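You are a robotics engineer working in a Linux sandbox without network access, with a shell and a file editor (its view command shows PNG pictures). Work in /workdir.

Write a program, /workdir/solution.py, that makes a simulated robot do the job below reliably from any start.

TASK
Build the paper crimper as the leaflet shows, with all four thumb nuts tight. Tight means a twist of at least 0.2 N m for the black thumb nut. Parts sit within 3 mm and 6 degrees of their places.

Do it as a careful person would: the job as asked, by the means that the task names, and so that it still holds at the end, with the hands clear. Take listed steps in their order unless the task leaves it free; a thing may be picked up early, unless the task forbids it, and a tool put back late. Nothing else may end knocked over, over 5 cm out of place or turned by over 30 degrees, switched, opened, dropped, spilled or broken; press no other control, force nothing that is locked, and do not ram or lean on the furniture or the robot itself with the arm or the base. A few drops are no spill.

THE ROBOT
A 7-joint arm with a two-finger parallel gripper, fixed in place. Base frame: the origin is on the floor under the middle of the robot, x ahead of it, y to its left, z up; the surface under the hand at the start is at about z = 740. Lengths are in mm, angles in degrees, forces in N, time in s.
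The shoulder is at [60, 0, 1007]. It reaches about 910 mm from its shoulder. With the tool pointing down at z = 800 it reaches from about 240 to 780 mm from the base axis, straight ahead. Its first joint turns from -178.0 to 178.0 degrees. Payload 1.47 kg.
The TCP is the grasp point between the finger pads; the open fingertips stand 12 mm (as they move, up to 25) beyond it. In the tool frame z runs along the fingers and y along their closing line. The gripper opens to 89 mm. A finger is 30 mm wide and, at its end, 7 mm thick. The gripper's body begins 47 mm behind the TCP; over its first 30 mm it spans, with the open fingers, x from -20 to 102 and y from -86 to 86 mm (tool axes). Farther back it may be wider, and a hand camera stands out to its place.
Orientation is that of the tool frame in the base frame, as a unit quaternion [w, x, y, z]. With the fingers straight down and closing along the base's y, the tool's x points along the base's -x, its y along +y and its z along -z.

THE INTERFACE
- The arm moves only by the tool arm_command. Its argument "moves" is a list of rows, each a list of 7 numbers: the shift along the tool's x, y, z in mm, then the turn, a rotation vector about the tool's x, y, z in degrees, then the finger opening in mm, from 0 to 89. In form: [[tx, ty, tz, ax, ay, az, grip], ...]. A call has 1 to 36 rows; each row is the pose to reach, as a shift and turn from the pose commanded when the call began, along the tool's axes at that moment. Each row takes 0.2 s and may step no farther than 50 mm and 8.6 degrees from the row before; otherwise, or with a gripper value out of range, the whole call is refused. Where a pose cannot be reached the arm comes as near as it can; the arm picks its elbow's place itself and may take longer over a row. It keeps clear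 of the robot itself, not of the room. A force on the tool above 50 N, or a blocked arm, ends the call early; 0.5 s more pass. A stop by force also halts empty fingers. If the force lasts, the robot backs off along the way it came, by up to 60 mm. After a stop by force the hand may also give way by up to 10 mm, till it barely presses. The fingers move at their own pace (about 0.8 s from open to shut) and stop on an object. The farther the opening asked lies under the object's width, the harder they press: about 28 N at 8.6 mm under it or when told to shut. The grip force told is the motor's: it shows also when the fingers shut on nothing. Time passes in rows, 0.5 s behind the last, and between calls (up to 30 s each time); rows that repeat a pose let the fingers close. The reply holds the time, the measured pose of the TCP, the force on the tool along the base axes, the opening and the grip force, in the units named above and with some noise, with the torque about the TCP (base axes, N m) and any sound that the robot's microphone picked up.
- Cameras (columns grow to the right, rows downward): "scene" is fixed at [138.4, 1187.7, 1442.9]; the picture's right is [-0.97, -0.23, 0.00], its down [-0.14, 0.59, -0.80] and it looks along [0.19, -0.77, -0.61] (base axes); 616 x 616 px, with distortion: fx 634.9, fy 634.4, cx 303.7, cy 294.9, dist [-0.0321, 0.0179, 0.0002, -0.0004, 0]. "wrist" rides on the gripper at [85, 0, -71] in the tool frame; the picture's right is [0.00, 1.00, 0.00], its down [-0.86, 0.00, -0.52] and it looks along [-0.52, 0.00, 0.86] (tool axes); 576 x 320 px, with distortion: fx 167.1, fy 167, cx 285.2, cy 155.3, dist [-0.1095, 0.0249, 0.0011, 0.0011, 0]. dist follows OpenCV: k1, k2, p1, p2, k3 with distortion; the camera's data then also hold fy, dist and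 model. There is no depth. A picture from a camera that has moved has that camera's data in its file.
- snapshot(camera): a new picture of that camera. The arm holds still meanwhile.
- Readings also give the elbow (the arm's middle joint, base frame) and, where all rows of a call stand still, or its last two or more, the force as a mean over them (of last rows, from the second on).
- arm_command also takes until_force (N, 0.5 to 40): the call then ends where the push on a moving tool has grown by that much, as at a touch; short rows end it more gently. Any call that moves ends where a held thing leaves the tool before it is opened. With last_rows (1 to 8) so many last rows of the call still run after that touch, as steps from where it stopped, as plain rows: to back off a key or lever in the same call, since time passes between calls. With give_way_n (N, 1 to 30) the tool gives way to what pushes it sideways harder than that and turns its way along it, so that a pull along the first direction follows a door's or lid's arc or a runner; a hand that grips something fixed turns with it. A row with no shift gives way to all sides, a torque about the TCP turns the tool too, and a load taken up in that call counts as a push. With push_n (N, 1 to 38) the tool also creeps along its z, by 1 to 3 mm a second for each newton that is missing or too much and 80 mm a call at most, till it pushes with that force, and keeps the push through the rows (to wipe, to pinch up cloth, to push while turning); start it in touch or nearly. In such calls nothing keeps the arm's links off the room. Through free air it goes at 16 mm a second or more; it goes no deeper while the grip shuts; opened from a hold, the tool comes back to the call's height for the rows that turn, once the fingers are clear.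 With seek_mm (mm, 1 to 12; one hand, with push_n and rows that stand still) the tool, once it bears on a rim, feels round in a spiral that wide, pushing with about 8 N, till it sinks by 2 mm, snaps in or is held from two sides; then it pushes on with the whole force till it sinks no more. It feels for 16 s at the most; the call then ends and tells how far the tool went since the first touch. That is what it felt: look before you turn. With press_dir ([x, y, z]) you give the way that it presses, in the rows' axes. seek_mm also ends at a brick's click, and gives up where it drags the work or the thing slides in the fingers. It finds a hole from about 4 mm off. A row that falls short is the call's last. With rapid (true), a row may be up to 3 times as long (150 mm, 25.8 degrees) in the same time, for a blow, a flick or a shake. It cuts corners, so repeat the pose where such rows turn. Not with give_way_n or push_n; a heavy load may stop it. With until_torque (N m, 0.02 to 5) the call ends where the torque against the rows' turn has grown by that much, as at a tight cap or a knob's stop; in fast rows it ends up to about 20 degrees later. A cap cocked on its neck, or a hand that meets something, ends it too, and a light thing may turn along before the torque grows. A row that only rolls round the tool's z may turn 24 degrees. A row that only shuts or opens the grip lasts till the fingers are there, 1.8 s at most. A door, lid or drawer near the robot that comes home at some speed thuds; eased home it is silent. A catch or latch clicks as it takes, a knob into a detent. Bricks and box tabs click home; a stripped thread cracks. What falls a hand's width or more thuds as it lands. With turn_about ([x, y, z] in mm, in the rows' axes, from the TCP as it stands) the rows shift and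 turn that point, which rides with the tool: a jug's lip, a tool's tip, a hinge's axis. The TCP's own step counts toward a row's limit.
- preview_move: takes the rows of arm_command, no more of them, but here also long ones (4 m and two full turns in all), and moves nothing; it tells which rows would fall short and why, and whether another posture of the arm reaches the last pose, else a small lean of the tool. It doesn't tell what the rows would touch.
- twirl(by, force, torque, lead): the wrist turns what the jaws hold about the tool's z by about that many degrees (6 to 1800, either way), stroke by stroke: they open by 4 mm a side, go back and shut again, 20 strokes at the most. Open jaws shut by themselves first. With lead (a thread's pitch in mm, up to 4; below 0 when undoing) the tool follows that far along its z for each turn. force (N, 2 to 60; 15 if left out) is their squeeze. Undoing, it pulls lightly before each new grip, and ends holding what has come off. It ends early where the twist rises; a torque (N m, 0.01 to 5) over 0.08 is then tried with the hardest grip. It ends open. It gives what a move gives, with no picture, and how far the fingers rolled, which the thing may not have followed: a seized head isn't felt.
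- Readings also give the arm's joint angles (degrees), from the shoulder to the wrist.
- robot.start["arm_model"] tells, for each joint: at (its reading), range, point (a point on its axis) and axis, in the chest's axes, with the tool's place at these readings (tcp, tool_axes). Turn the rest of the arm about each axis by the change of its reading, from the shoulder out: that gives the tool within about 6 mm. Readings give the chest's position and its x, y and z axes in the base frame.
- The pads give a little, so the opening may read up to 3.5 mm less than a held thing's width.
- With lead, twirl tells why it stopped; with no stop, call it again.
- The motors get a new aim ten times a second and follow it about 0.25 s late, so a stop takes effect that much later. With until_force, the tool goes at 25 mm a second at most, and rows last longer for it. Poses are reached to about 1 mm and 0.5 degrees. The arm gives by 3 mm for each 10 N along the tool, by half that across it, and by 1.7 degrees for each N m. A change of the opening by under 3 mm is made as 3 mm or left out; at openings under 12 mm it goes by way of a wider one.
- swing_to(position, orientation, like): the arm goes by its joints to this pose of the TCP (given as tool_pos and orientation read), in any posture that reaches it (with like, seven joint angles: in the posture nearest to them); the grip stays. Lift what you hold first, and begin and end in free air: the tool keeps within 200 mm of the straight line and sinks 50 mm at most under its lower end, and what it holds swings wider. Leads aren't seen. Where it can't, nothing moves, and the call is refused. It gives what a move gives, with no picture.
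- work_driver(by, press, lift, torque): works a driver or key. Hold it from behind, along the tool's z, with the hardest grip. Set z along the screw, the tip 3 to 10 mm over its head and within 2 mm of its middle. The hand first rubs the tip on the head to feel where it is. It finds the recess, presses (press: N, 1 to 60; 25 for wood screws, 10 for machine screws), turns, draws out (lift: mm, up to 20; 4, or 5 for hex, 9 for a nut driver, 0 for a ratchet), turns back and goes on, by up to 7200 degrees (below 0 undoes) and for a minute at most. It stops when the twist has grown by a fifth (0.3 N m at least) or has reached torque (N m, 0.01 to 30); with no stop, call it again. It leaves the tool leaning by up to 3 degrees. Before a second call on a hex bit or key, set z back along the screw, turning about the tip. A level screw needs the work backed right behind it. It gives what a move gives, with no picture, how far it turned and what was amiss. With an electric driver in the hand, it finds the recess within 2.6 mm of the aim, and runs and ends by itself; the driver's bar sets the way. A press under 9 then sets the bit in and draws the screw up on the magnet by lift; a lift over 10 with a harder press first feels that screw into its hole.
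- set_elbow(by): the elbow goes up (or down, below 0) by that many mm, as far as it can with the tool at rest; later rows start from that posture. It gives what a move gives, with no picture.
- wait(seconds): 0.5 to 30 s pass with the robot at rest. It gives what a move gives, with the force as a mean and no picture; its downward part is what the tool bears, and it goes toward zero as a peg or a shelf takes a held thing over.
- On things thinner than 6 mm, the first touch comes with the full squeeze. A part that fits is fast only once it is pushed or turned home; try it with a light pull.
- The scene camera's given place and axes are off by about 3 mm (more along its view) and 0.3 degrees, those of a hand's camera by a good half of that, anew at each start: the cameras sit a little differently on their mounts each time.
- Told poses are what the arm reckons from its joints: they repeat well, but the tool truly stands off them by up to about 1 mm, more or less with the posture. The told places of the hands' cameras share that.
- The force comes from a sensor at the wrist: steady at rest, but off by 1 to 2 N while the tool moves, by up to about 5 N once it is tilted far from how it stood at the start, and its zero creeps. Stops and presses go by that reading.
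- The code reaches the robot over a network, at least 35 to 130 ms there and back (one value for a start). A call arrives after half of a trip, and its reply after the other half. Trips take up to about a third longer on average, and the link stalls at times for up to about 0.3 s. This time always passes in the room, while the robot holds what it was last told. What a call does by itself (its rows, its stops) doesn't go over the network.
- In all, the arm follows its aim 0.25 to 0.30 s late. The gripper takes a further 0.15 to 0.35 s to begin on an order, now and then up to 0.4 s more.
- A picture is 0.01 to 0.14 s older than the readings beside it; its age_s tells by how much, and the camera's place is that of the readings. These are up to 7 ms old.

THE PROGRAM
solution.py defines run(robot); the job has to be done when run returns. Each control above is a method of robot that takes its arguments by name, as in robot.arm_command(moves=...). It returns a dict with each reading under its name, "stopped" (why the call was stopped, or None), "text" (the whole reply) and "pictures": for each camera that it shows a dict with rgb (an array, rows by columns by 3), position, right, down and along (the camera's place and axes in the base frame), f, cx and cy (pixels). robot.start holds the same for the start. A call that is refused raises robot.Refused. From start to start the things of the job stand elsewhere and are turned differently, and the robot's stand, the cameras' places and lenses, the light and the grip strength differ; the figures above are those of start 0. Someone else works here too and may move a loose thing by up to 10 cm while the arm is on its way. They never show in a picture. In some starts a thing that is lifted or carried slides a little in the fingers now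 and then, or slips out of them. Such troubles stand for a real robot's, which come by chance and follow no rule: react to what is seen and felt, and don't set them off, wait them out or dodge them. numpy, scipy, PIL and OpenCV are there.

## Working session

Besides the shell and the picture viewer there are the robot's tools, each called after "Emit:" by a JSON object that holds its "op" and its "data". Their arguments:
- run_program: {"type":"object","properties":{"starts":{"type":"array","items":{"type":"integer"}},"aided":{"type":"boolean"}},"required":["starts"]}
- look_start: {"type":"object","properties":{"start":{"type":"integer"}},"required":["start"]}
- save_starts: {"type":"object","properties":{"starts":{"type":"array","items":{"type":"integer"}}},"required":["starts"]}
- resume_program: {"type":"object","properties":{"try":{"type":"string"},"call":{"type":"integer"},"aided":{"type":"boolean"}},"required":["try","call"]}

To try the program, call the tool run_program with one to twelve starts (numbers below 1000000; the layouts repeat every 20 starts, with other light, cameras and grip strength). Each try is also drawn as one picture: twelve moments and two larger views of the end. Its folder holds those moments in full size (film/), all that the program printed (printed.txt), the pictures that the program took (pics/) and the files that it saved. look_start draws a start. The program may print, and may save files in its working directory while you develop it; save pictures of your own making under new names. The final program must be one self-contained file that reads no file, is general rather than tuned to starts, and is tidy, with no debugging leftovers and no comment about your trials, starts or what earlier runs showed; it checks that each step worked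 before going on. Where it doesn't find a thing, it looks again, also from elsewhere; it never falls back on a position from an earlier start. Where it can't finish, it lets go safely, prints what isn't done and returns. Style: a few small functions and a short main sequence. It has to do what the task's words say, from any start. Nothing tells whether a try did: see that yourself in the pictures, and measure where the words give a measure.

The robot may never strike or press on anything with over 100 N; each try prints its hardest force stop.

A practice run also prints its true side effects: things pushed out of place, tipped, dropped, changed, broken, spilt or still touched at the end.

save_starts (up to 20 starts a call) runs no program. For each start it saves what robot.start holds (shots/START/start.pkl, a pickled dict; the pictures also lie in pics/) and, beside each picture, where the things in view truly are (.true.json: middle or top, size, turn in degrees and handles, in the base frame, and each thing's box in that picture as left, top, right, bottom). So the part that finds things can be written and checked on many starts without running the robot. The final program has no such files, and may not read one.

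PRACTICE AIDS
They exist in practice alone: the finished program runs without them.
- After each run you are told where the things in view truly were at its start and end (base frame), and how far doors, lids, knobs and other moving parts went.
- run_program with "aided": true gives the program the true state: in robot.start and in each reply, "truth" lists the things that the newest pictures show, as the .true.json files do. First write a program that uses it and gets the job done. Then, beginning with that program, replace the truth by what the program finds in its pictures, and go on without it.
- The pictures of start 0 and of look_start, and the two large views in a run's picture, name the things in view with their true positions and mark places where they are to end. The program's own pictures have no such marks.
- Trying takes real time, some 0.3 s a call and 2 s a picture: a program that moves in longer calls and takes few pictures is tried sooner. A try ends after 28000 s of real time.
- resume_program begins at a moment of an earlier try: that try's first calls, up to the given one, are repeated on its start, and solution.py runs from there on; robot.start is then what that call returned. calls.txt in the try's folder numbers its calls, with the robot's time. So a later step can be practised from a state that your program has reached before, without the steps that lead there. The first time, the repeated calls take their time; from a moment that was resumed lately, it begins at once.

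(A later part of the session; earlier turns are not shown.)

```bash
cd /workdir; cat > lib0.py <<'E'
import numpy as np, cv2
from scipy.spatial.transform import Rotation as Rot
def qR(q): return Rot.from_quat([q[1],q[2],q[3],q[0]]).as_matrix()
def Rq(R):
    x,y,z,w=Rot.from_matrix(R).as_quat(); return [float(w),float(x),float(y),float(z)]
def rot(axis,deg):
    a=np.array(axis,float); return Rot.from_rotvec(a/np.linalg.norm(a)*np.radians(deg)).as_matrix()
DOWN=np.diag([-1.,1,-1])
def down(yaw=0): return rot([0,0,1],yaw)@DOWN
class Arm:
    def __init__(s,robot):
        s.r=robot; s.last=robot.start; s.p=np.array(s.last['tool_pos'],float); s.R=qR(s.last['orientation']); s.g=89.
    def go(s,p=None,R=None,g=None,step=40,turn=8,hold=0,**kw):
        p=s.p if p is None else np.array(p,float); R=s.R if R is None else R; g=s.g if g is None else g
        while True:
            d=s.R.T@(p-s.p); rv=Rot.from_matrix(s.R.T@R).as_rotvec(degrees=True)
            n=int(max(1,np.ceil(np.linalg.norm(d)/step),np.ceil(np.linalg.norm(rv)/turn)))
            m=min(n,36-hold)
            rows=[[*map(float,d*i/n),*map(float,rv*i/n),float(g)] for i in range(1,m+1)]
            rows+=[rows[-1]]*hold
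            s.last=s.r.arm_command(moves=rows,**kw); s.g=g
            s.p=s.p+s.R@d*m/n; s.R=s.R@Rot.from_rotvec(rv*m/n,degrees=True).as_matrix()
            if s.last['stopped']:
                s.p=np.array(s.last['tool_pos'],float); s.R=qR(s.last['orientation']); return s.last
            if m==n: return s.last
E
cat lib0.py > solution.py; cat >> solution.py <<'E'
def run(robot):
    a=Arm(robot)
    # start 17: base about (410,245); leaflet ahead
    r=a.go([420,245,1000],down(0)); print(r['text']); print(r.keys(), r['pictures'].keys())
    r=robot.snapshot(camera='wrist'); print(r['text'])
    r=robot.snapshot(camera='scene')
    r=a.go([520,245,950],rot([0,1,0],-30)@down(0)); print(r['text'])
    r=robot.snapshot(camera='wrist')
    r=a.go([520,245,950],rot([0,1,0],-30)@down(0),g=0,hold=4); print(r['text'])
    r=robot.snapshot(camera='wrist')
    r=robot.preview_move(moves=[[0,0,500,0,0,0,0]]); print(r)
E
```

```text
(no output)
```

Emit:
{"op": "run_program", "data": {"starts": [17], "aided": true}}

```text
start 17: the program ran to its end; ended at 6 s after 8 calls; force stops 0; side effects: none; picture: runs/003_start17/film.png
truly, at the start (base frame, mm): black side block middle [362.0, 582.0, 753.0], turned 108.0 degrees; black side block middle [404.0, -7.0, 753.0], turned 153.0 degrees; white side block middle [539.0, 443.0, 755.0], turned 163.0 degrees; white side block middle [348.0, -153.0, 755.0], turned 38.0 degrees; teal side block middle [291.0, 571.0, 754.0], turned 172.0 degrees; teal side block middle [242.0, -122.0, 754.0], turned 31.0 degrees; knob roller middle [484.0, -11.0, 765.0], turned -90.0 degrees; plain roller middle [486.0, 500.0, 765.0], turned -90.0 degrees; crimper bridge middle [235.0, 266.0, 744.0], turned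 -90.0 degrees; yellow buffer middle [420.0, 503.0, 747.0], turned 158.0 degrees; yellow buffer middle [297.0, 454.0, 747.0], turned 8.0 degrees; yellow buffer middle [318.0, -63.0, 747.0], turned 58.0 degrees; yellow buffer middle [601.0, -46.0, 747.0], turned 61.0 degrees; feed block middle [405.0, 683.0, 762.0], turned 126.0 degrees; feed block middle [435.0, -162.0, 762.0], turned 13.0 degrees; black thumb nut middle [357.0, 441.0, 747.0], turned 168.0 degrees
truly, at the end (base frame, mm): black side block middle [362.0, 582.0, 753.0], turned 108.0 degrees; black side block middle [404.0, -7.0, 753.0], turned 153.0 degrees; white side block middle [539.0, 443.0, 755.0], turned 163.0 degrees; white side block middle [348.0, -153.0, 755.0], turned 38.0 degrees; teal side block middle [291.0, 571.0, 754.0], turned 172.0 degrees; teal side block middle [242.0, -122.0, 754.0], turned 31.0 degrees; knob roller middle [484.0, -11.0, 765.0], turned -90.0 degrees; plain roller middle [486.0, 500.0, 765.0], turned -90.0 degrees; crimper bridge middle [235.0, 266.0, 744.0], turned -90.0 degrees; yellow buffer middle [420.0, 503.0, 747.0], turned 158.0 degrees; yellow buffer middle [297.0, 454.0, 747.0], turned 8.0 degrees; yellow buffer middle [318.0, -63.0, 747.0], turned 58.0 degrees; yellow buffer middle [601.0, -46.0, 747.0], turned 61.0 degrees; feed block middle [405.0, 683.0, 762.0], turned 126.0 degrees; feed block middle [435.0, -162.0, 762.0], turned 13.0 degrees; black thumb nut middle [357.0, 441.0, 747.0], turned 168.0 degrees
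st position: [-0.1, -0.1, 1007.0]
chest axes: [[1.0, 0.0, 0.0], [0.0, 1.0, 0.0], [0.0, 0.0, 1.0]]
{'stopped': None, 'text': 'every row is in reach', 'every row is in reach': '', 'truth': [{'name': 'black side block', 'centre': [362.0, 582.0, 753.0], 'size': [22.0, 74.0, 26.0], 'yaw': 108.0, 'tilt': 0, 'foot_top_z': [740.0, 766.0]}, {'name': 'black side block', 'centre': [404.0, -7.0, 753.0], 'size': [22.0, 74.0, 26.0], 'yaw': 153.0, 'tilt': 0, 'foot_top_z': [740.0, 766.0]}, {'name': 'white side block', 'centre': [539.0, 443.0, 755.0], 'size': [22.0, 74.0, 31.0], 'yaw': 163.0, 'tilt': 0, 'foot_top_z': [740.0, 771.0]}, {'name': 'white side block', 'centre': [348.0, -153.0, 755.0], 'size': [22.0, 74.0, 31.0], 'yaw': 38.0, 'tilt': 0, 'foot_top_z': [740.0, 771.0]}, {'name': 'teal side block', 'centre': [291.0, 571.0, 754.0], 'size': [22.0, 74.0, 28.0], 'yaw': 172.0, 'tilt': 0, 'foot_top_z': [740.0, 768.0]}, {'name': 'teal side block', 'centre': [242.0, -122.0, 754.0], 'size': [22.0, 74.0, 28.0], 'yaw': 31.0, 'tilt': 0, 'foot_top_z': [740.0, 768.0]}, {'name': 'knob roller', 'centre': [484.0, -11.0, 765.0], 'size': [188.0, 38.0, 38.0], 'yaw': -90.0, 'tilt': 9, 'foot_top_z': [743.0, 787.0]}, {'name': 'plain roller', 'centre': [486.0, 500.0, 765.0], 'size': [166.0, 30.0, 30.0], 'yaw': -90.0, 'tilt': 9, 'foot_top_z': [748.0, 782.0]}, {'name': 'crimper bridge', 'centre': [235.0, 266.0, 744.0], 'size': [158.0, 74.0, 9.0], 'yaw': -90.0, 'tilt': 0, 'foot_top_z': [740.0, 749.0]}, {'name': 'yellow buffer', 'centre': [420.0, 503.0, 747.0], 'size': [18.0, 18.0, 14.0], 'yaw': 158.0, 'tilt': 0, 'foot_top_z': [740.0, 754.0]}, {'name': 'yellow buffer', 'centre': [297.0, 454.0, 747.0], 'size': [18.0, 18.0, 14.0], 'yaw': 8.0, 'tilt': 0, 'foot_top_z': [740.0, 754.0]}, {'name': 'yellow buffer', 'centre':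 [318.0, -63.0, 747.0], 'size': [18.0, 18.0, 14.0], 'yaw': 58.0, 'tilt': 0, 'foot_top_z': [740.0, 754.0]}, {'name': 'yellow buffer', 'centre': [601.0, -46.0, 747.0], 'size': [18.0, 18.0, 14.0], 'yaw': 61.0, 'tilt': 0, 'foot_top_z': [740.0, 754.0]}, {'name': 'feed block', 'centre': [405.0, 683.0, 762.0], 'size': [52.0, 70.0, 45.0], 'yaw': 126.0, 'tilt': 0, 'foot_top_z': [740.0, 785.0]}, {'name': 'feed block', 'centre': [435.0, -162.0, 762.0], 'size': [52.0, 70.0, 45.0], 'yaw': 13.0, 'tilt': 0, 'foot_top_z': [740.0, 785.0]}, {'name': 'black thumb nut', 'centre': [357.0, 441.0, 747.0], 'size': [25.0, 25.0, 15.0], 'yaw': 168.0, 'tilt': 0, 'foot_top_z': [740.0, 755.0]}], 'pictures': {}}
```

```bash
cd /workdir; ls -R runs/003_start17; cat runs/003_start17/calls.txt; cut -c1-400 runs/003_start17/printed.txt | head -70
```

```text
runs/003_start17:
calls.txt
film
film.png
pics
printed.txt
solution.py

runs/003_start17/film:
00_0s.png
01_0s.png
02_0s.png
03_1s.png
04_1s.png
05_1s.png
06_1s.png
07_1s.png
08_1s.png
09_6s.png
10_6s.png
11_6s.png

runs/003_start17/pics:
000_scene.json
000_scene.png
000_wrist.json
000_wrist.png
002_wrist.json
002_wrist.png
003_scene.json
003_scene.png
005_wrist.json
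005_wrist.png
007_wrist.json
007_wrist.png
1 1.2 s arm_command
2 1.4 s snapshot
3 1.5 s snapshot
4 2.9 s arm_command
5 3.0 s snapshot
6 5.6 s arm_command
7 5.7 s snapshot
8 5.7 s preview_move
clock: 1.2
tool_pos: [419.8, 244.1, 999.9]
orientation: [0.0, 0.0, 1.0, 0.001]
force: [0.5, 0.1, 0.3]
moment: [-0.05, 0.08, 0.0]
finger_gap: 88.9
grip_force: 0.0
joint angles: [40.7, -7.8, -6.2, 120.0, -0.8, 67.8, -145.2]
elbow: [72.9, 3.0, 1304.0]
joints allow a turn about the tool's z of: [320.0, -30.0]
chest position: [-0.1, -0.1, 1007.0]
chest axes: [[1.0, 0.0, 0.0], [0.0, 1.0, 0.0], [0.0, 0.0, 1.0]]
dict_keys(['stopped', 'text', 'clock', 'tool_pos', 'orientation', 'force', 'moment', 'finger_gap', 'grip_force', 'joint angles', 'elbow', "joints allow a turn about the tool's z of", 'chest position', 'chest axes', 'truth', 'pictures']) dict_keys([])
taken
clock: 2.9
tool_pos: [519.7, 245.2, 950.2]
orientation: [0.256, 0.002, 0.967, -0.001]
force: [0.3, 0.2, 0.2]
moment: [-0.04, 0.05, -0.03]
finger_gap: 88.9
grip_force: 0.1
joint angles: [35.3, -2.7, -4.1, 132.1, -33.1, 28.7, -122.4]
elbow: [93.0, 19.0, 1301.8]
joints allow a turn about the tool's z of: [290.0, -50.0]
chest position: [-0.1, -0.1, 1007.0]
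chest axes: [[1.0, 0.0, 0.0], [0.0, 1.0, 0.0], [0.0, 0.0, 1.0]]
clock: 5.6
tool_pos: [519.7, 244.8, 950.1]
orientation: [0.257, 0.002, 0.966, -0.001]
force: [0.0, 0.0, 0.2]
mean force: [0.04, 0.1, 0.2]
moment: [-0.02, 0.02, -0.01]
finger_gap: 0.0
grip_force: 22.6
joint angles: [35.3, -2.8, -4.2, 132.2, -33.3, 28.6, -122.2]
elbow: [93.0, 19.0, 1301.8]
joints allow a turn about the tool's z of: [290.0, -50.0]
chest position: [-0.1, -0.1, 1007.0]
chest axes: [[1.0, 0.0, 0.0], [0.0, 1.0, 0.0], [0.0, 0.0, 1.0]]
{'stopped': None, 'text': 'every row is in reach', 'every row is in reach': '', 'truth': [{'name': 'black side block', 'centre': [362.0, 582.0, 753.0], 'size': [22.0, 74.0, 26.0], 'yaw': 108.0, 'tilt': 0, 'foot_top_z': [740.0, 766.0]}, {'name': 'black side block', 'centre': [404.0, -7.0, 753.0], 'size': [22.0, 74.0, 26.0], 'yaw': 153.0, 'tilt': 0, 'foot_top_z': [740.0, 766.0]}, {'name': 'white sid
```

View /workdir/runs/003_start17/film.png

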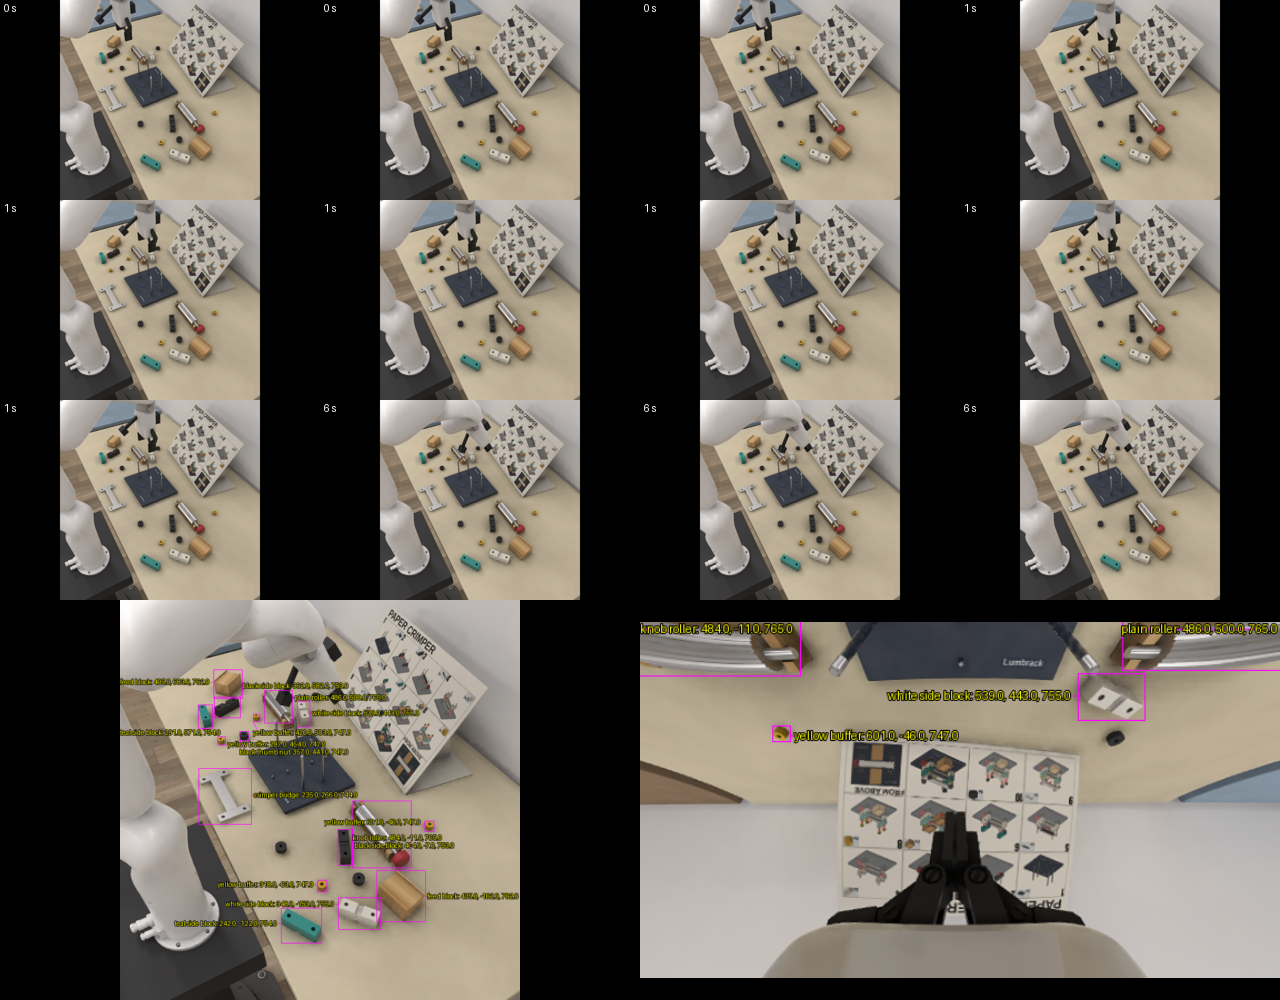

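```bash
cd /workdir; cat > geo.py <<'E'
import numpy as np, cv2, json, pickle
def load(path):
    c=json.load(open(path+'.json')); c={k:(np.array(v,float) if isinstance(v,list) else v) for k,v in c.items()}
    c['rgb']=cv2.imread(path+'.png')[:,:,::-1].copy(); return c
def axes(c):
    M=np.array([c['right'],c['down'],c['along']],float); u,_,vt=np.linalg.svd(M); return u@vt
def project(c,P):
    P=np.asarray(P,float); q=(P-c['position'])@axes(c).T
    x=q[...,0]/q[...,2]; y=q[...,1]/q[...,2]; k1,k2,p1,p2,k3=c['dist']; r=x*x+y*y
    s=1+r*(k1+r*(k2+r*k3))
    return np.stack([c['f']*(x*s+2*p1*x*y+p2*(r+2*x*x))+c['cx'],c['fy']*(y*s+p1*(r+2*y*y)+2*p2*x*y)+c['cy']],-1)
def rays(c,uv):
    uv=np.asarray(uv,float); K=np.array([[c['f'],0,c['cx']],[0,c['fy'],c['cy']],[0,0,1]])
    n=cv2.undistortPointsIter(uv.reshape(-1,1,2),K,np.array(c['dist'],float),None,None,(3,60,1e-9)).reshape(uv.shape)
    d=np.concatenate([n,np.ones(n.shape[:-1]+(1,))],-1)@axes(c); return d/np.linalg.norm(d,axis=-1,keepdims=True)
def onz(c,uv,z):
    d=rays(c,uv); return c['position']+d*((z-c['position'][2])/d[...,2])[...,None]
def tri(cs,uvs):
    A=np.zeros((3,3));b=np.zeros(3)
    for c,uv in zip(cs,uvs):
        d=rays(c,uv); M=np.eye(3)-np.outer(d,d); A+=M; b+=M@c['position']
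    return np.linalg.solve(A,b)
def warp(c,o,ex,ey,w,h,s):
    X,Y=np.meshgrid(np.arange(int(w*s))/s,np.arange(int(h*s))/s)
    P=np.array(o)+X[...,None]*np.array(ex)+Y[...,None]*np.array(ey)
    uv=project(c,P).astype(np.float32)
    return cv2.remap(c['rgb'],uv[...,0],uv[...,1],cv2.INTER_CUBIC)
def save(name,im,s=1):
    if s!=1: im=cv2.resize(im,None,fx=s,fy=s,interpolation=cv2.INTER_CUBIC)
    cv2.imwrite('/workdir/view/'+name+'.png',im[:,:,::-1] if im.ndim==3 else im)
E
python3 -c "
from geo import *
c=load('runs/003_start17/pics/000_scene')
for uv in [(333,156),(441,298)]: print(onz(c,uv,740))
w=load('runs/003_start17/pics/005_wrist')
print(onz(w,(180,108),740),onz(w,(398,113),740))
a=onz(c,(333,156),740);b=onz(c,(441,298),740)
for uv,p in [((417,12),a),((566,136),b)]:
    d=rays(c,uv); t=(p[1]-c['position'][1])/d[1]; print(c['position']+t*d)
save('a',np.vstack([load('runs/003_start17/pics/002_wrist')['rgb'],w['rgb']]),2)
"
```

```text
[663.75558488 466.73374648 740.        ]
[621.06049583  62.04889536 740.        ]
[631.66039126  40.45219813 740.        ] [646.78787818 470.07595455 740.        ]
[825.38353464 466.73374648 989.24918581]
[790.47622777  62.04889536 981.24258314]
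```

View /workdir/view/a.png

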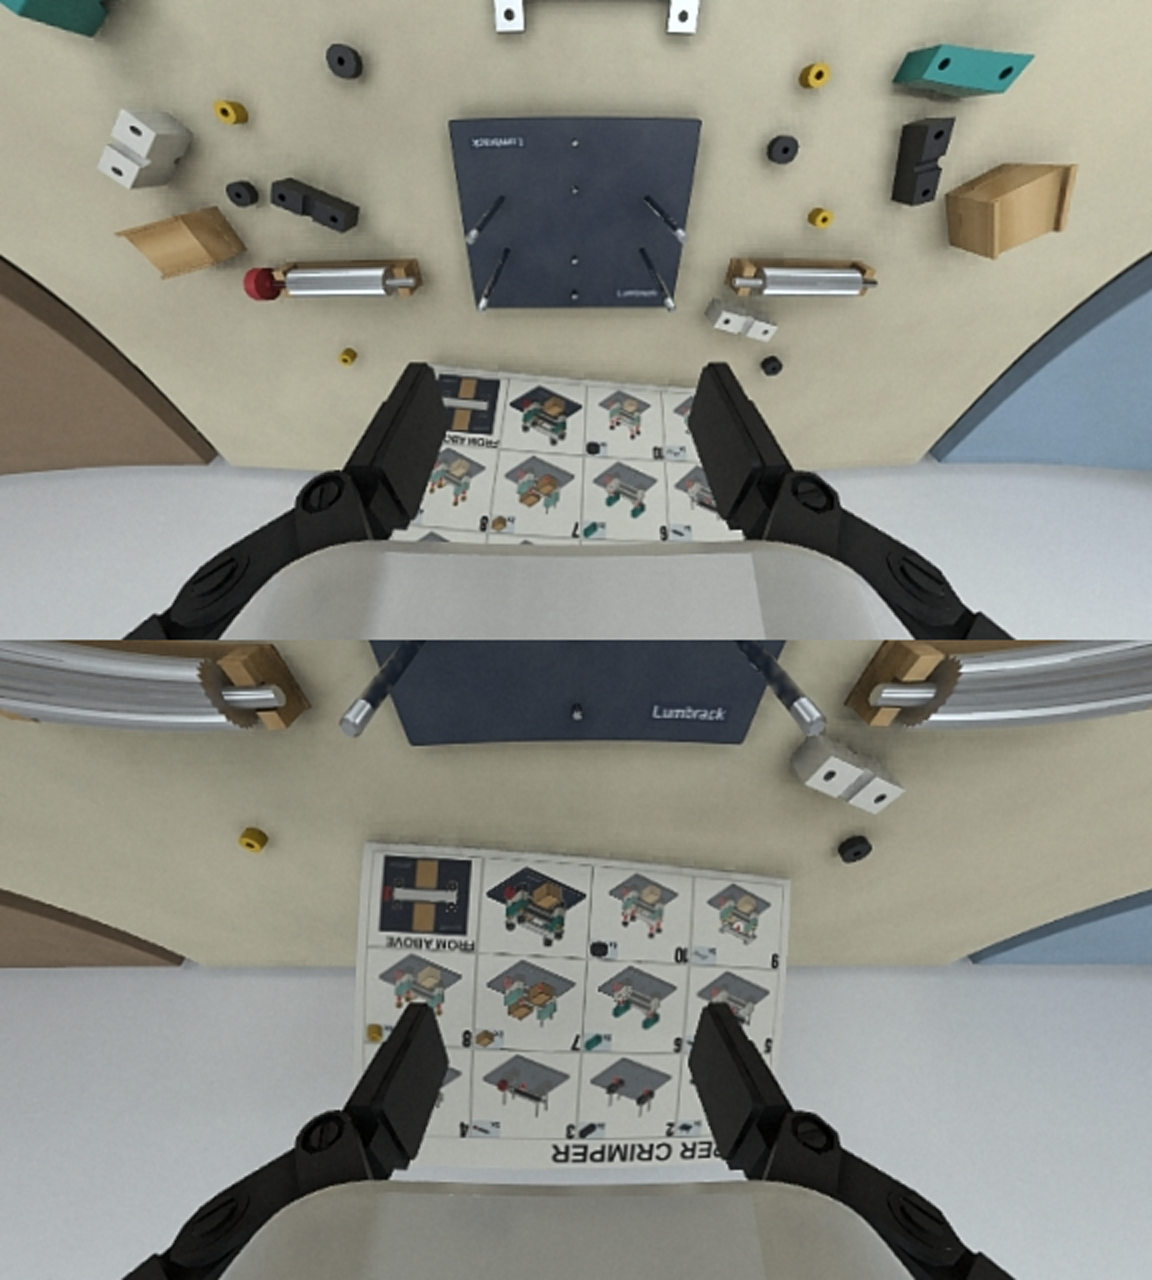

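```bash
cd /workdir; cat lib0.py > solution.py; cat >> solution.py <<'E'
A=np.array([652,468,740.]); B=np.array([630,48,740.])
ex=(B-A)/np.linalg.norm(B-A); h=np.cross([0,0,1],ex)
u=h*np.sin(np.radians(35))+np.array([0,0,1])*np.cos(np.radians(35)); n=np.cross(ex,u)
def run(robot):
    a=Arm(robot)
    r=a.go([420,245,1000],down(0))
    z=-n; x=-u; R=np.column_stack([x,np.cross(z,x),z])
    a.go([560,245,1000],R)
    for i,row in enumerate([215,130,45]):
        cols=[60,160,260,360]
        for col in (cols if i%2==0 else cols[::-1]):
            r=a.go(A+ex*col+u*(row+62)+n*28,R,hold=1); print(row,col,r['tool_pos'],a.p.round(1),r['stopped'])
            robot.snapshot(camera='wrist')
E
```

```text
(no output)
```

Emit:
{"op": "run_program", "data": {"starts": [17]}}

```text
start 17: the program ran to its end; ended at 26 s after 26 calls; force stops 0; side effects: none; picture: runs/004_start17/film.png
truly, at the start (base frame, mm): black side block middle [362.0, 582.0, 753.0], turned 108.0 degrees; black side block middle [404.0, -7.0, 753.0], turned 153.0 degrees; white side block middle [539.0, 443.0, 755.0], turned 163.0 degrees; white side block middle [348.0, -153.0, 755.0], turned 38.0 degrees; teal side block middle [291.0, 571.0, 754.0], turned 172.0 degrees; teal side block middle [242.0, -122.0, 754.0], turned 31.0 degrees; knob roller middle [484.0, -11.0, 765.0], turned -90.0 degrees; plain roller middle [486.0, 500.0, 765.0], turned -90.0 degrees; crimper bridge middle [235.0, 266.0, 744.0], turned -90.0 degrees; yellow buffer middle [420.0, 503.0, 747.0], turned 158.0 degrees; yellow buffer middle [297.0, 454.0, 747.0], turned 8.0 degrees; yellow buffer middle [318.0, -63.0, 747.0], turned 58.0 degrees; yellow buffer middle [601.0, -46.0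, 747.0], turned 61.0 degrees; feed block middle [405.0, 683.0, 762.0], turned 126.0 degrees; feed block middle [435.0, -162.0, 762.0], turned 13.0 degrees; black thumb nut middle [357.0, 441.0, 747.0], turned 168.0 degrees
truly, at the end (base frame, mm): black side block middle [362.0, 582.0, 753.0], turned 108.0 degrees; black side block middle [404.0, -7.0, 753.0], turned 153.0 degrees; white side block middle [539.0, 443.0, 755.0], turned 163.0 degrees; white side block middle [348.0, -153.0, 755.0], turned 38.0 degrees; teal side block middle [291.0, 571.0, 754.0], turned 172.0 degrees; teal side block middle [242.0, -122.0, 754.0], turned 31.0 degrees; knob roller middle [484.0, -11.0, 765.0], turned -90.0 degrees; plain roller middle [486.0, 500.0, 765.0], turned -90.0 degrees; crimper bridge middle [235.0, 266.0, 744.0], turned -90.0 degrees; yellow buffer middle [420.0, 503.0, 747.0], turned 158.0 degrees; yellow buffer middle [297.0, 454.0, 747.0], turned 8.0 degrees; yellow buffer middle [318.0, -63.0, 747.0], turned 58.0 degrees; yellow buffer middle [601.0, -46.0, 747.0], turned 61.0 degrees; feed block middle [405.0, 683.0, 762.0], turned 126.0 degrees; feed block middle [435.0, -162.0, 762.0], turned 13.0 degrees; black thumb nut middle [357.0, 441.0, 747.0], turned 168.0 degrees
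215 60 [784.5, 401.1, 982.4] [784.6 401.  983. ] None
215 160 [779.7, 301.8, 982.6] [779.4 301.1 983. ] None
215 260 [773.6, 201.5, 982.8] [774.2 201.2 983. ] None
215 360 [768.6, 101.3, 982.7] [768.9 101.4 983. ] None
130 360 [719.9, 103.6, 912.6] [720.2 103.9 913.3] None
130 260 [724.9, 203.9, 912.8] [725.5 203.8 913.3] None
130 160 [730.6, 303.4, 912.5] [730.7 303.7 913.3] None
130 60 [736.4, 402.3, 913.5] [735.9 403.5 913.3] None
45 60 [687.3, 405.4, 843.9] [687.2 406.1 843.7] None
45 160 [681.7, 305.2, 843.3] [682.  306.2 843.7] None
45 260 [676.5, 207.1, 843.3] [676.8 206.3 843.7] None
45 360 [670.9, 106.0, 843.2] [671.6 106.5 843.7] None
```

```bash
cd /workdir; python3 -c "
from geo import *
import glob
A=np.array([652,468,740.]); B=np.array([630,48,740.])
ex=(B-A)/np.linalg.norm(B-A); h=np.cross([0,0,1],ex)
u=h*np.sin(np.radians(35))+np.array([0,0,1])*np.cos(np.radians(35)); n=np.cross(ex,u)
fs=sorted(glob.glob('runs/004_start17/pics/*wrist.png'))[1:]
k=0;rows=[]
for i,row in enumerate([215,130,45]):
    cols=[60,160,260,360]; ims={}
    for col in (cols if i%2==0 else cols[::-1]):
        c=load(fs[k][:-4]);k+=1
        ims[col]=warp(c,A+ex*(col-60)+u*(row+50),ex,-u,120,100,6)
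    r=[ims[c] for c in cols]
    save(f'leaf{i}',np.vstack([np.hstack(r[:2]),np.hstack(r[2:])]))
"
```

```text
(no output)
```

View /workdir/view/leaf0.png

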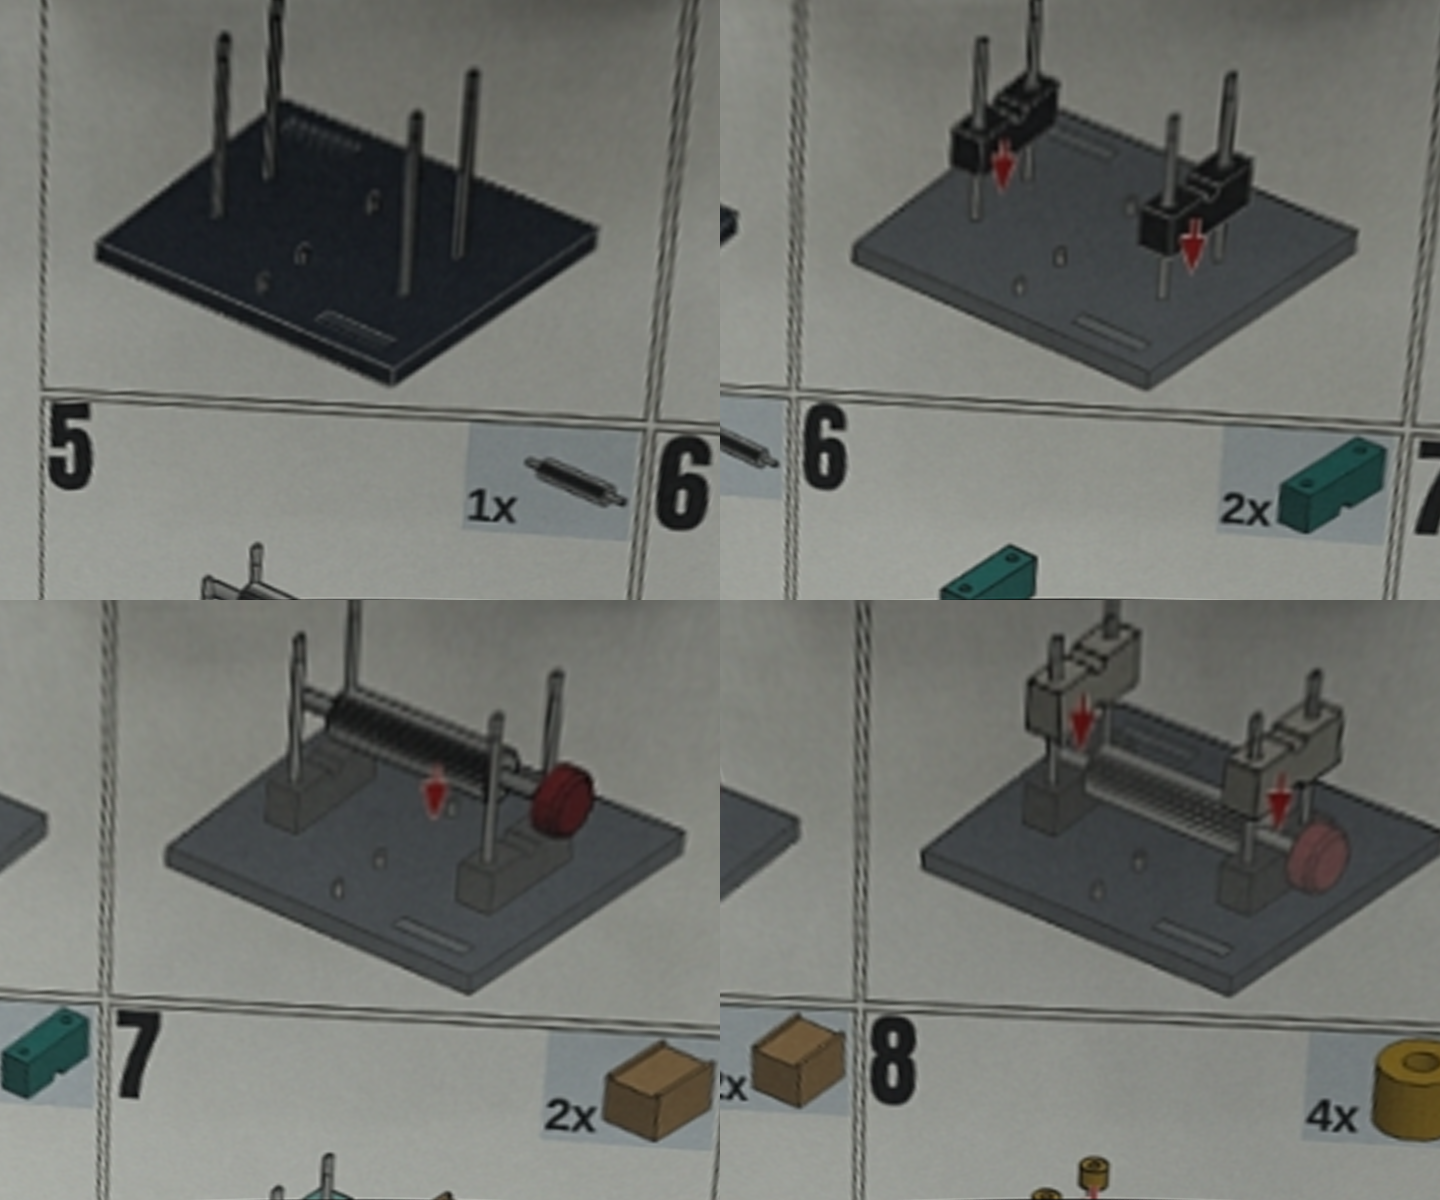

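View /workdir/view/leaf1.png

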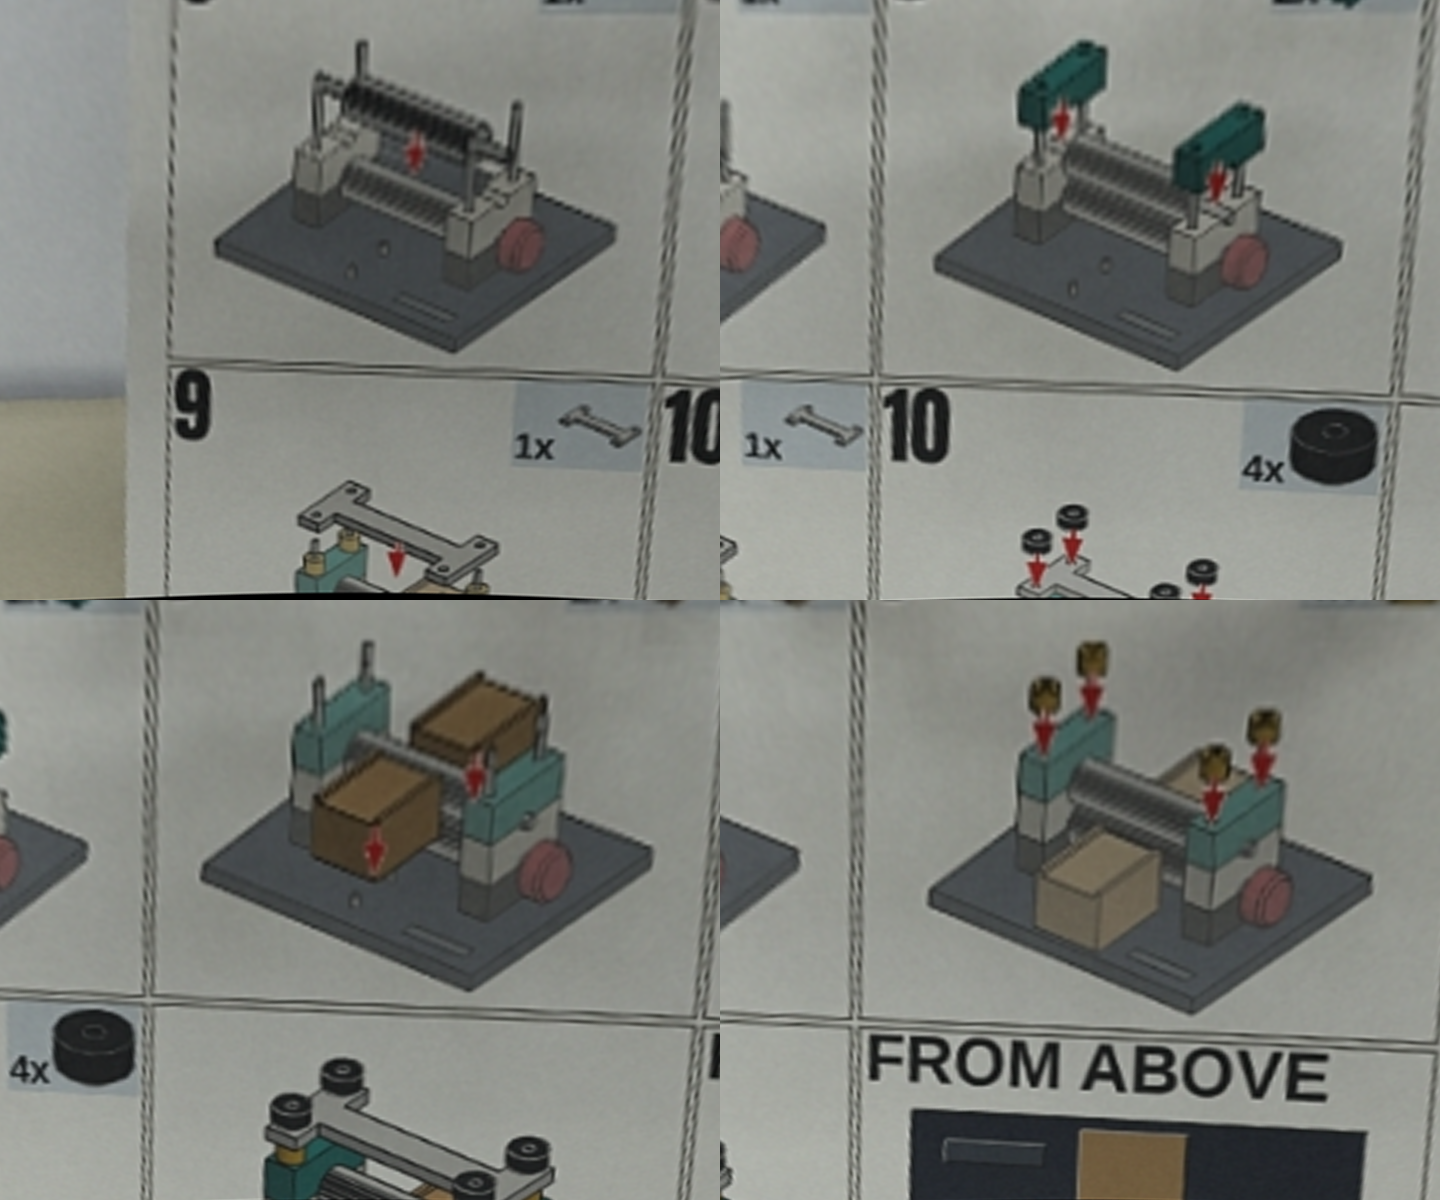

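View /workdir/view/leaf2.png

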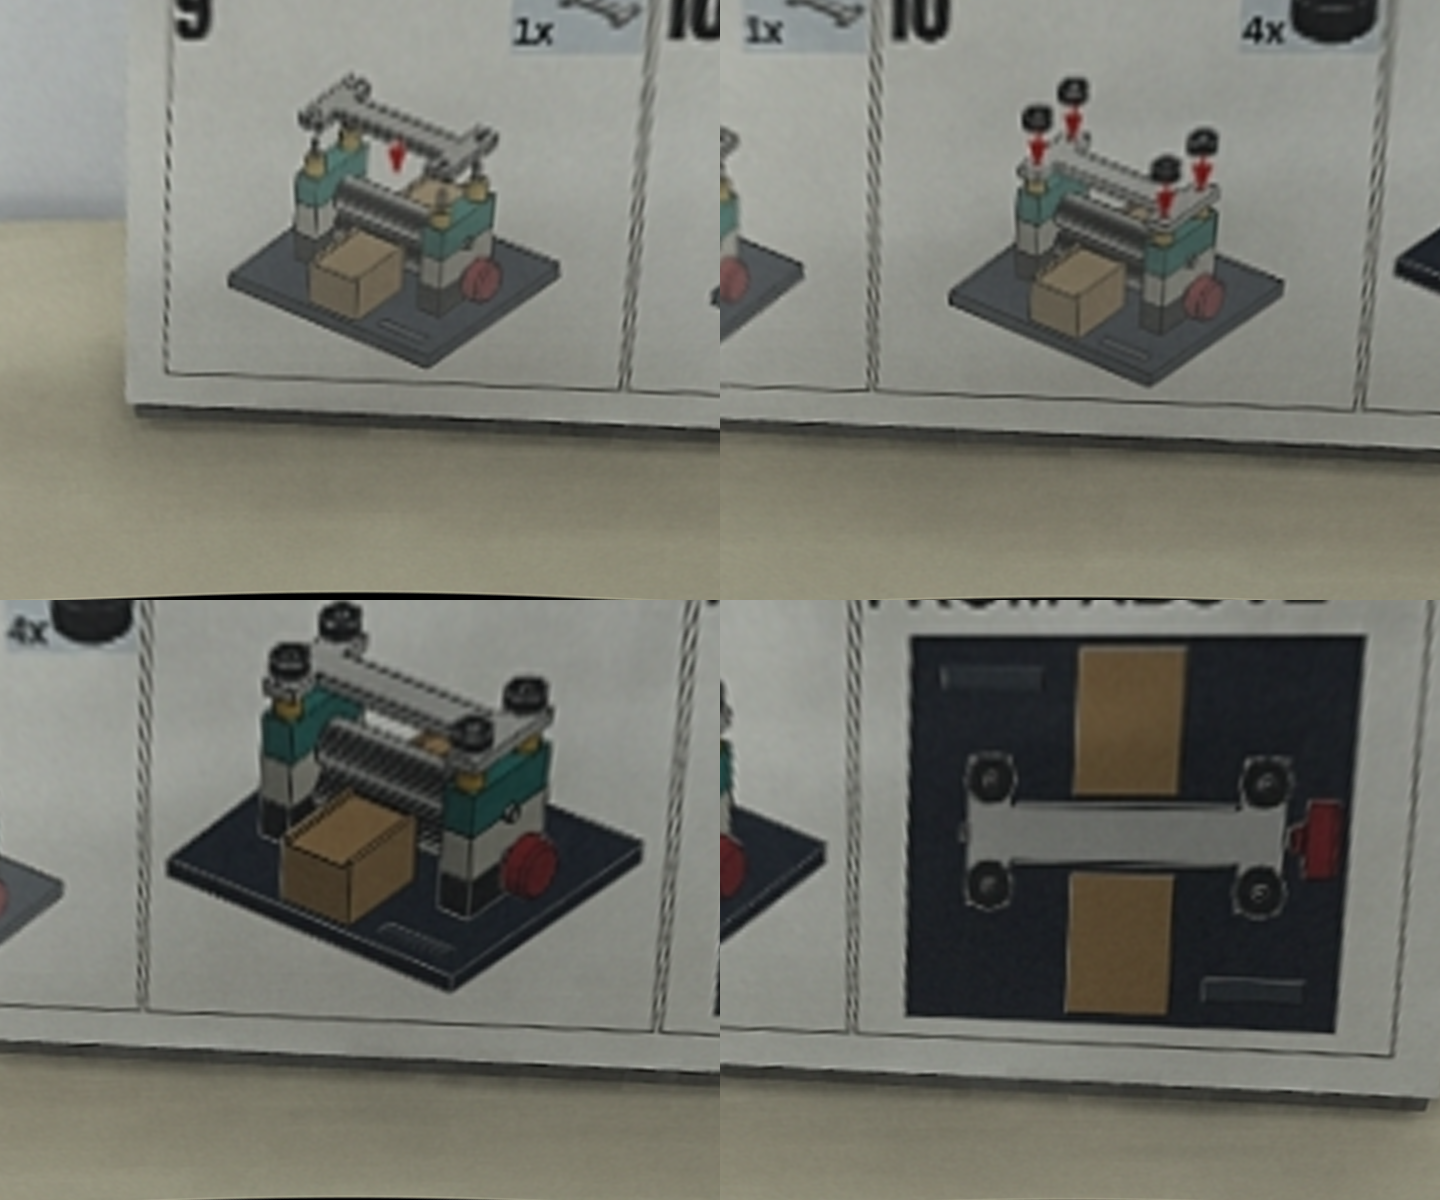

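```bash
cd /workdir
python3 -c "
import json,numpy as np
L=[]
for s in range(20):
    T={}
    for c in ['scene','wrist']:
        for t in json.load(open(f'shots/{s}/pics/000_{c}.true.json'))['things']:
            T[(t['name'],tuple(t['centre']))]=t
    for (n,c),t in T.items():
        r=np.hypot(c[0]-60,c[1]); az=np.degrees(np.arctan2(c[1],c[0]-60))
        L.append((round(r),s,n,c[:2],round((t['yaw']+90-az+90)%180-90)))
L.sort()
for l in L[:6]+L[-45:]: print(l)
"
cat lib0.py > solution.py; cat >> solution.py <<'E'
def run(robot):
    a=Arm(robot); T=robot.start['truth']
    a.go([400,245,1000],down(0))
    def shot(p,yaw,tag,R=None):
        r=a.go(p,down(yaw) if R is None else R,hold=2); robot.snapshot(camera='wrist'); print(tag,r['tool_pos'],r['joint angles'],r['stopped'])
    B=np.array([425,245,0.])
    for yaw in (0,-45,-90,-135,-180,-225,-270):
        d=rot([0,0,1],yaw)@[1,0,0]
        shot(B+d*20+[0,0,915],yaw,'base')
    a.go([425,245,930],down(-180))
    for p,yaw in [((404,-7),153-270),((348,-153),38-270),((242,-122),31-270),((318,-63),-180),((435,-162),13-270),((484,-11),-180),((235,266),-180),((357,441),-180)]:
        a.go([*a.p[:2],930]); a.go([*p,930],down(yaw))
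        z=800 if p!=(435,-162) else 815
        d=rot([0,0,1],yaw)@[1,0,0]
        shot(np.array([*p,z+(10 if p[0]==484 else 0)])+d*15,yaw,'part')
E
```

```text
(184, 0, 'yellow buffer', (238.0, 46.0), -20)
(219, 17, 'teal side block', (242.0, -122.0), -25)
(233, 4, 'black side block', (289.0, -42.0), -84)
(252, 0, 'feed block', (310.0, -34.0), -29)
(266, 17, 'yellow buffer', (318.0, -63.0), -18)
(273, 8, 'black side block', (333.0, 13.0), -72)
(715, 12, 'yellow buffer', (293.0, 676.0), 29)
(716, 8, 'yellow buffer', (643.0, 415.0), 28)
(719, 14, 'plain roller', (414.0, 626.0), -16)
(720, 0, 'feed block', (285.0, 684.0), 73)
(724, 16, 'white side block', (485.0, 586.0), -88)
(725, 18, 'yellow buffer', (640.0, 435.0), 19)
(726, 6, 'yellow buffer', (784.0, -53.0), -72)
(726, 8, 'plain roller', (586.0, 500.0), -44)
(727, 9, 'white side block', (537.0, 548.0), -69)
(729, 4, 'black side block', (630.0, 454.0), 42)
(729, 7, 'plain roller', (273.0, 697.0), -28)
(731, 5, 'feed block', (422.0, 635.0), -16)
(731, 5, 'plain roller', (636.0, 450.0), -38)
(731, 16, 'plain roller', (636.0, 450.0), -38)
(736, 0, 'plain roller', (486.0, 600.0), -55)
(736, 12, 'yellow buffer', (727.0, 310.0), -12)
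(736, 15, 'teal side block', (758.0, 233.0), -44)
(736, 19, 'knob roller', (634.0, -461.0), 39)
(737, 0, 'white side block', (396.0, 656.0), -59)
(738, 14, 'black side block', (798.0, -14.0), 45)
(740, 13, 'feed block', (796.0, -74.0), 64)
(741, 7, 'teal side block', (671.0, 420.0), 87)
(742, 13, 'black thumb nut', (606.0, 503.0), -7)
(754, 11, 'black thumb nut', (716.0, 372.0), 89)
(754, 14, 'yellow buffer', (316.0, 709.0), 19)
(755, 13, 'knob roller', (810.0, 87.0), 38)
(761, 13, 'yellow buffer', (535.0, 595.0), -66)
(762, 12, 'black side block', (172.0, 754.0), 61)
(762, 14, 'knob roller', (775.0, 264.0), 25)
(763, 18, 'teal side block', (737.0, 351.0), 74)
(765, 17, 'feed block', (405.0, 683.0), -27)
(770, 19, 'feed block', (500.0, -632.0), 25)
(776, 0, 'yellow buffer', (534.0, 615.0), -80)
(785, 2, 'black side block', (838.0, 102.0), -89)
(792, 6, 'black side block', (801.0, 280.0), 30)
(800, 3, 'feed block', (450.0, 699.0), -70)
(801, 7, 'yellow buffer', (113.0, 799.0), 84)
(801, 13, 'yellow buffer', (854.0, 109.0), -54)
(806, 7, 'black thumb nut', (282.0, 775.0), 31)
(808, 19, 'white side block', (709.0, -482.0), -81)
(822, 2, 'white side block', (819.0, 316.0), -20)
(842, 0, 'black thumb nut', (368.0, 784.0), -35)
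(858, 8, 'feed block', (478.0, 749.0), -28)
(860, 16, 'yellow buffer', (623.0, 650.0), -13)
(864, 16, 'feed block', (730.0, 546.0), -17)
```

Emit:
{"op": "run_program", "data": {"starts": [17], "aided": true}}

```text
start 17: the program ran to its end; ended at 65 s after 48 calls; force stops 0; side effects: none; picture: runs/005_start17/film.png
truly, at the start (base frame, mm): black side block middle [362.0, 582.0, 753.0], turned 108.0 degrees; black side block middle [404.0, -7.0, 753.0], turned 153.0 degrees; white side block middle [539.0, 443.0, 755.0], turned 163.0 degrees; white side block middle [348.0, -153.0, 755.0], turned 38.0 degrees; teal side block middle [291.0, 571.0, 754.0], turned 172.0 degrees; teal side block middle [242.0, -122.0, 754.0], turned 31.0 degrees; knob roller middle [484.0, -11.0, 765.0], turned -90.0 degrees; plain roller middle [486.0, 500.0, 765.0], turned -90.0 degrees; crimper bridge middle [235.0, 266.0, 744.0], turned -90.0 degrees; yellow buffer middle [420.0, 503.0, 747.0], turned 158.0 degrees; yellow buffer middle [297.0, 454.0, 747.0], turned 8.0 degrees; yellow buffer middle [318.0, -63.0, 747.0], turned 58.0 degrees; yellow buffer middle [601.0, -46.0, 747.0], turned 61.0 degrees; feed block middle [405.0, 683.0, 762.0], turned 126.0 degrees; feed block middle [435.0, -162.0, 762.0], turned 13.0 degrees; black thumb nut middle [357.0, 441.0, 747.0], turned 168.0 degrees
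truly, at the end (base frame, mm): black side block middle [362.0, 582.0, 753.0], turned 108.0 degrees; black side block middle [404.0, -7.0, 753.0], turned 153.0 degrees; white side block middle [539.0, 443.0, 755.0], turned 163.0 degrees; white side block middle [348.0, -153.0, 755.0], turned 38.0 degrees; teal side block middle [291.0, 571.0, 754.0], turned 172.0 degrees; teal side block middle [242.0, -122.0, 754.0], turned 31.0 degrees; knob roller middle [484.0, -11.0, 765.0], turned -90.0 degrees; plain roller middle [486.0, 500.0, 765.0], turned -90.0 degrees; crimper bridge middle [235.0, 266.0, 744.0], turned -90.0 degrees; yellow buffer middle [420.0, 503.0, 747.0], turned 158.0 degrees; yellow buffer middle [297.0, 454.0, 747.0], turned 8.0 degrees; yellow buffer middle [318.0, -63.0, 747.0], turned 58.0 degrees; yellow buffer middle [601.0, -46.0, 747.0], turned 61.0 degrees; feed block middle [405.0, 683.0, 762.0], turned 126.0 degrees; feed block middle [435.0, -162.0, 762.0], turned 13.0 degrees; black thumb nut middle [357.0, 441.0, 747.0], turned 168.0 degrees
base [444.6, 244.7, 915.1] [39.7, 0.8, -7.2, 125.0, 0.1, 54.2, -147.5] None
base [438.7, 230.7, 914.7] [38.2, -1.5, -6.8, 127.6, -0.3, 53.8, -103.4] None
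base [424.9, 225.1, 914.9] [36.7, -4.1, -4.9, 130.6, -0.6, 53.4, -57.8] None
base [410.9, 230.5, 914.6] [34.9, -5.8, -1.5, 132.4, -0.4, 53.3, -11.4] None
base [404.8, 245.5, 914.9] [33.2, -5.1, 2.3, 131.7, 0.1, 53.5, 35.3] None
base [410.8, 259.1, 914.9] [31.5, -2.7, 4.9, 129.0, 0.2, 53.8, 81.3] None
base [424.7, 264.8, 915.1] [30.3, 0.0, 5.7, 125.9, 0.0, 54.3, 125.9] None
part [397.1, -20.4, 800.2] [26.9, -6.7, -31.4, 155.4, -6.8, 30.7, -61.6] None
part [337.9, -141.4, 800.6] [-5.6, -11.6, -23.1, 160.5, -9.1, 30.5, 31.5] None
part [233.9, -109.1, 800.4] [-19.2, -40.1, -20.9, 180.0, -20.6, 40.2, 39.7] None
part [301.9, -63.0, 800.3] [7.3, -26.7, -28.0, 171.6, -22.0, 34.5, 0.7] None
part [430.8, -147.6, 815.2] [-2.5, 2.2, -19.0, 142.8, 0.9, 35.1, 54.7] None
part [468.3, -11.5, 809.6] [10.7, 4.5, -12.1, 141.1, 1.4, 34.5, -2.7] None
part [219.1, 265.7, 800.5] [34.1, -12.2, 27.1, 160.7, 10.7, 30.8, 51.2] None
part [341.9, 440.9, 799.7] [36.8, 25.2, 21.7, 115.3, -13.8, 42.1, 66.8] None
```

```bash
cd /workdir; python3 -c "
from geo import *
import glob
fs=sorted(glob.glob('runs/005_start17/pics/*wrist.png'))[1:]
ims=[load(f[:-4])['rgb'] for f in fs]
save('a',np.vstack([np.hstack(ims[0:2]),np.hstack([ims[2],ims[4]])]),1.5)
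cr=[im[20:200,185:385] for im in ims[7:]]
cr[5]=ims[12][20:200,85:485]; cr[6]=ims[13][20:200,85:485]
save('b',np.vstack([np.hstack(cr[0:3]),np.hstack([cr[3],cr[5]]),np.hstack([cr[4],cr[6]])]),2.5)
"
```

```text
(no output)
```

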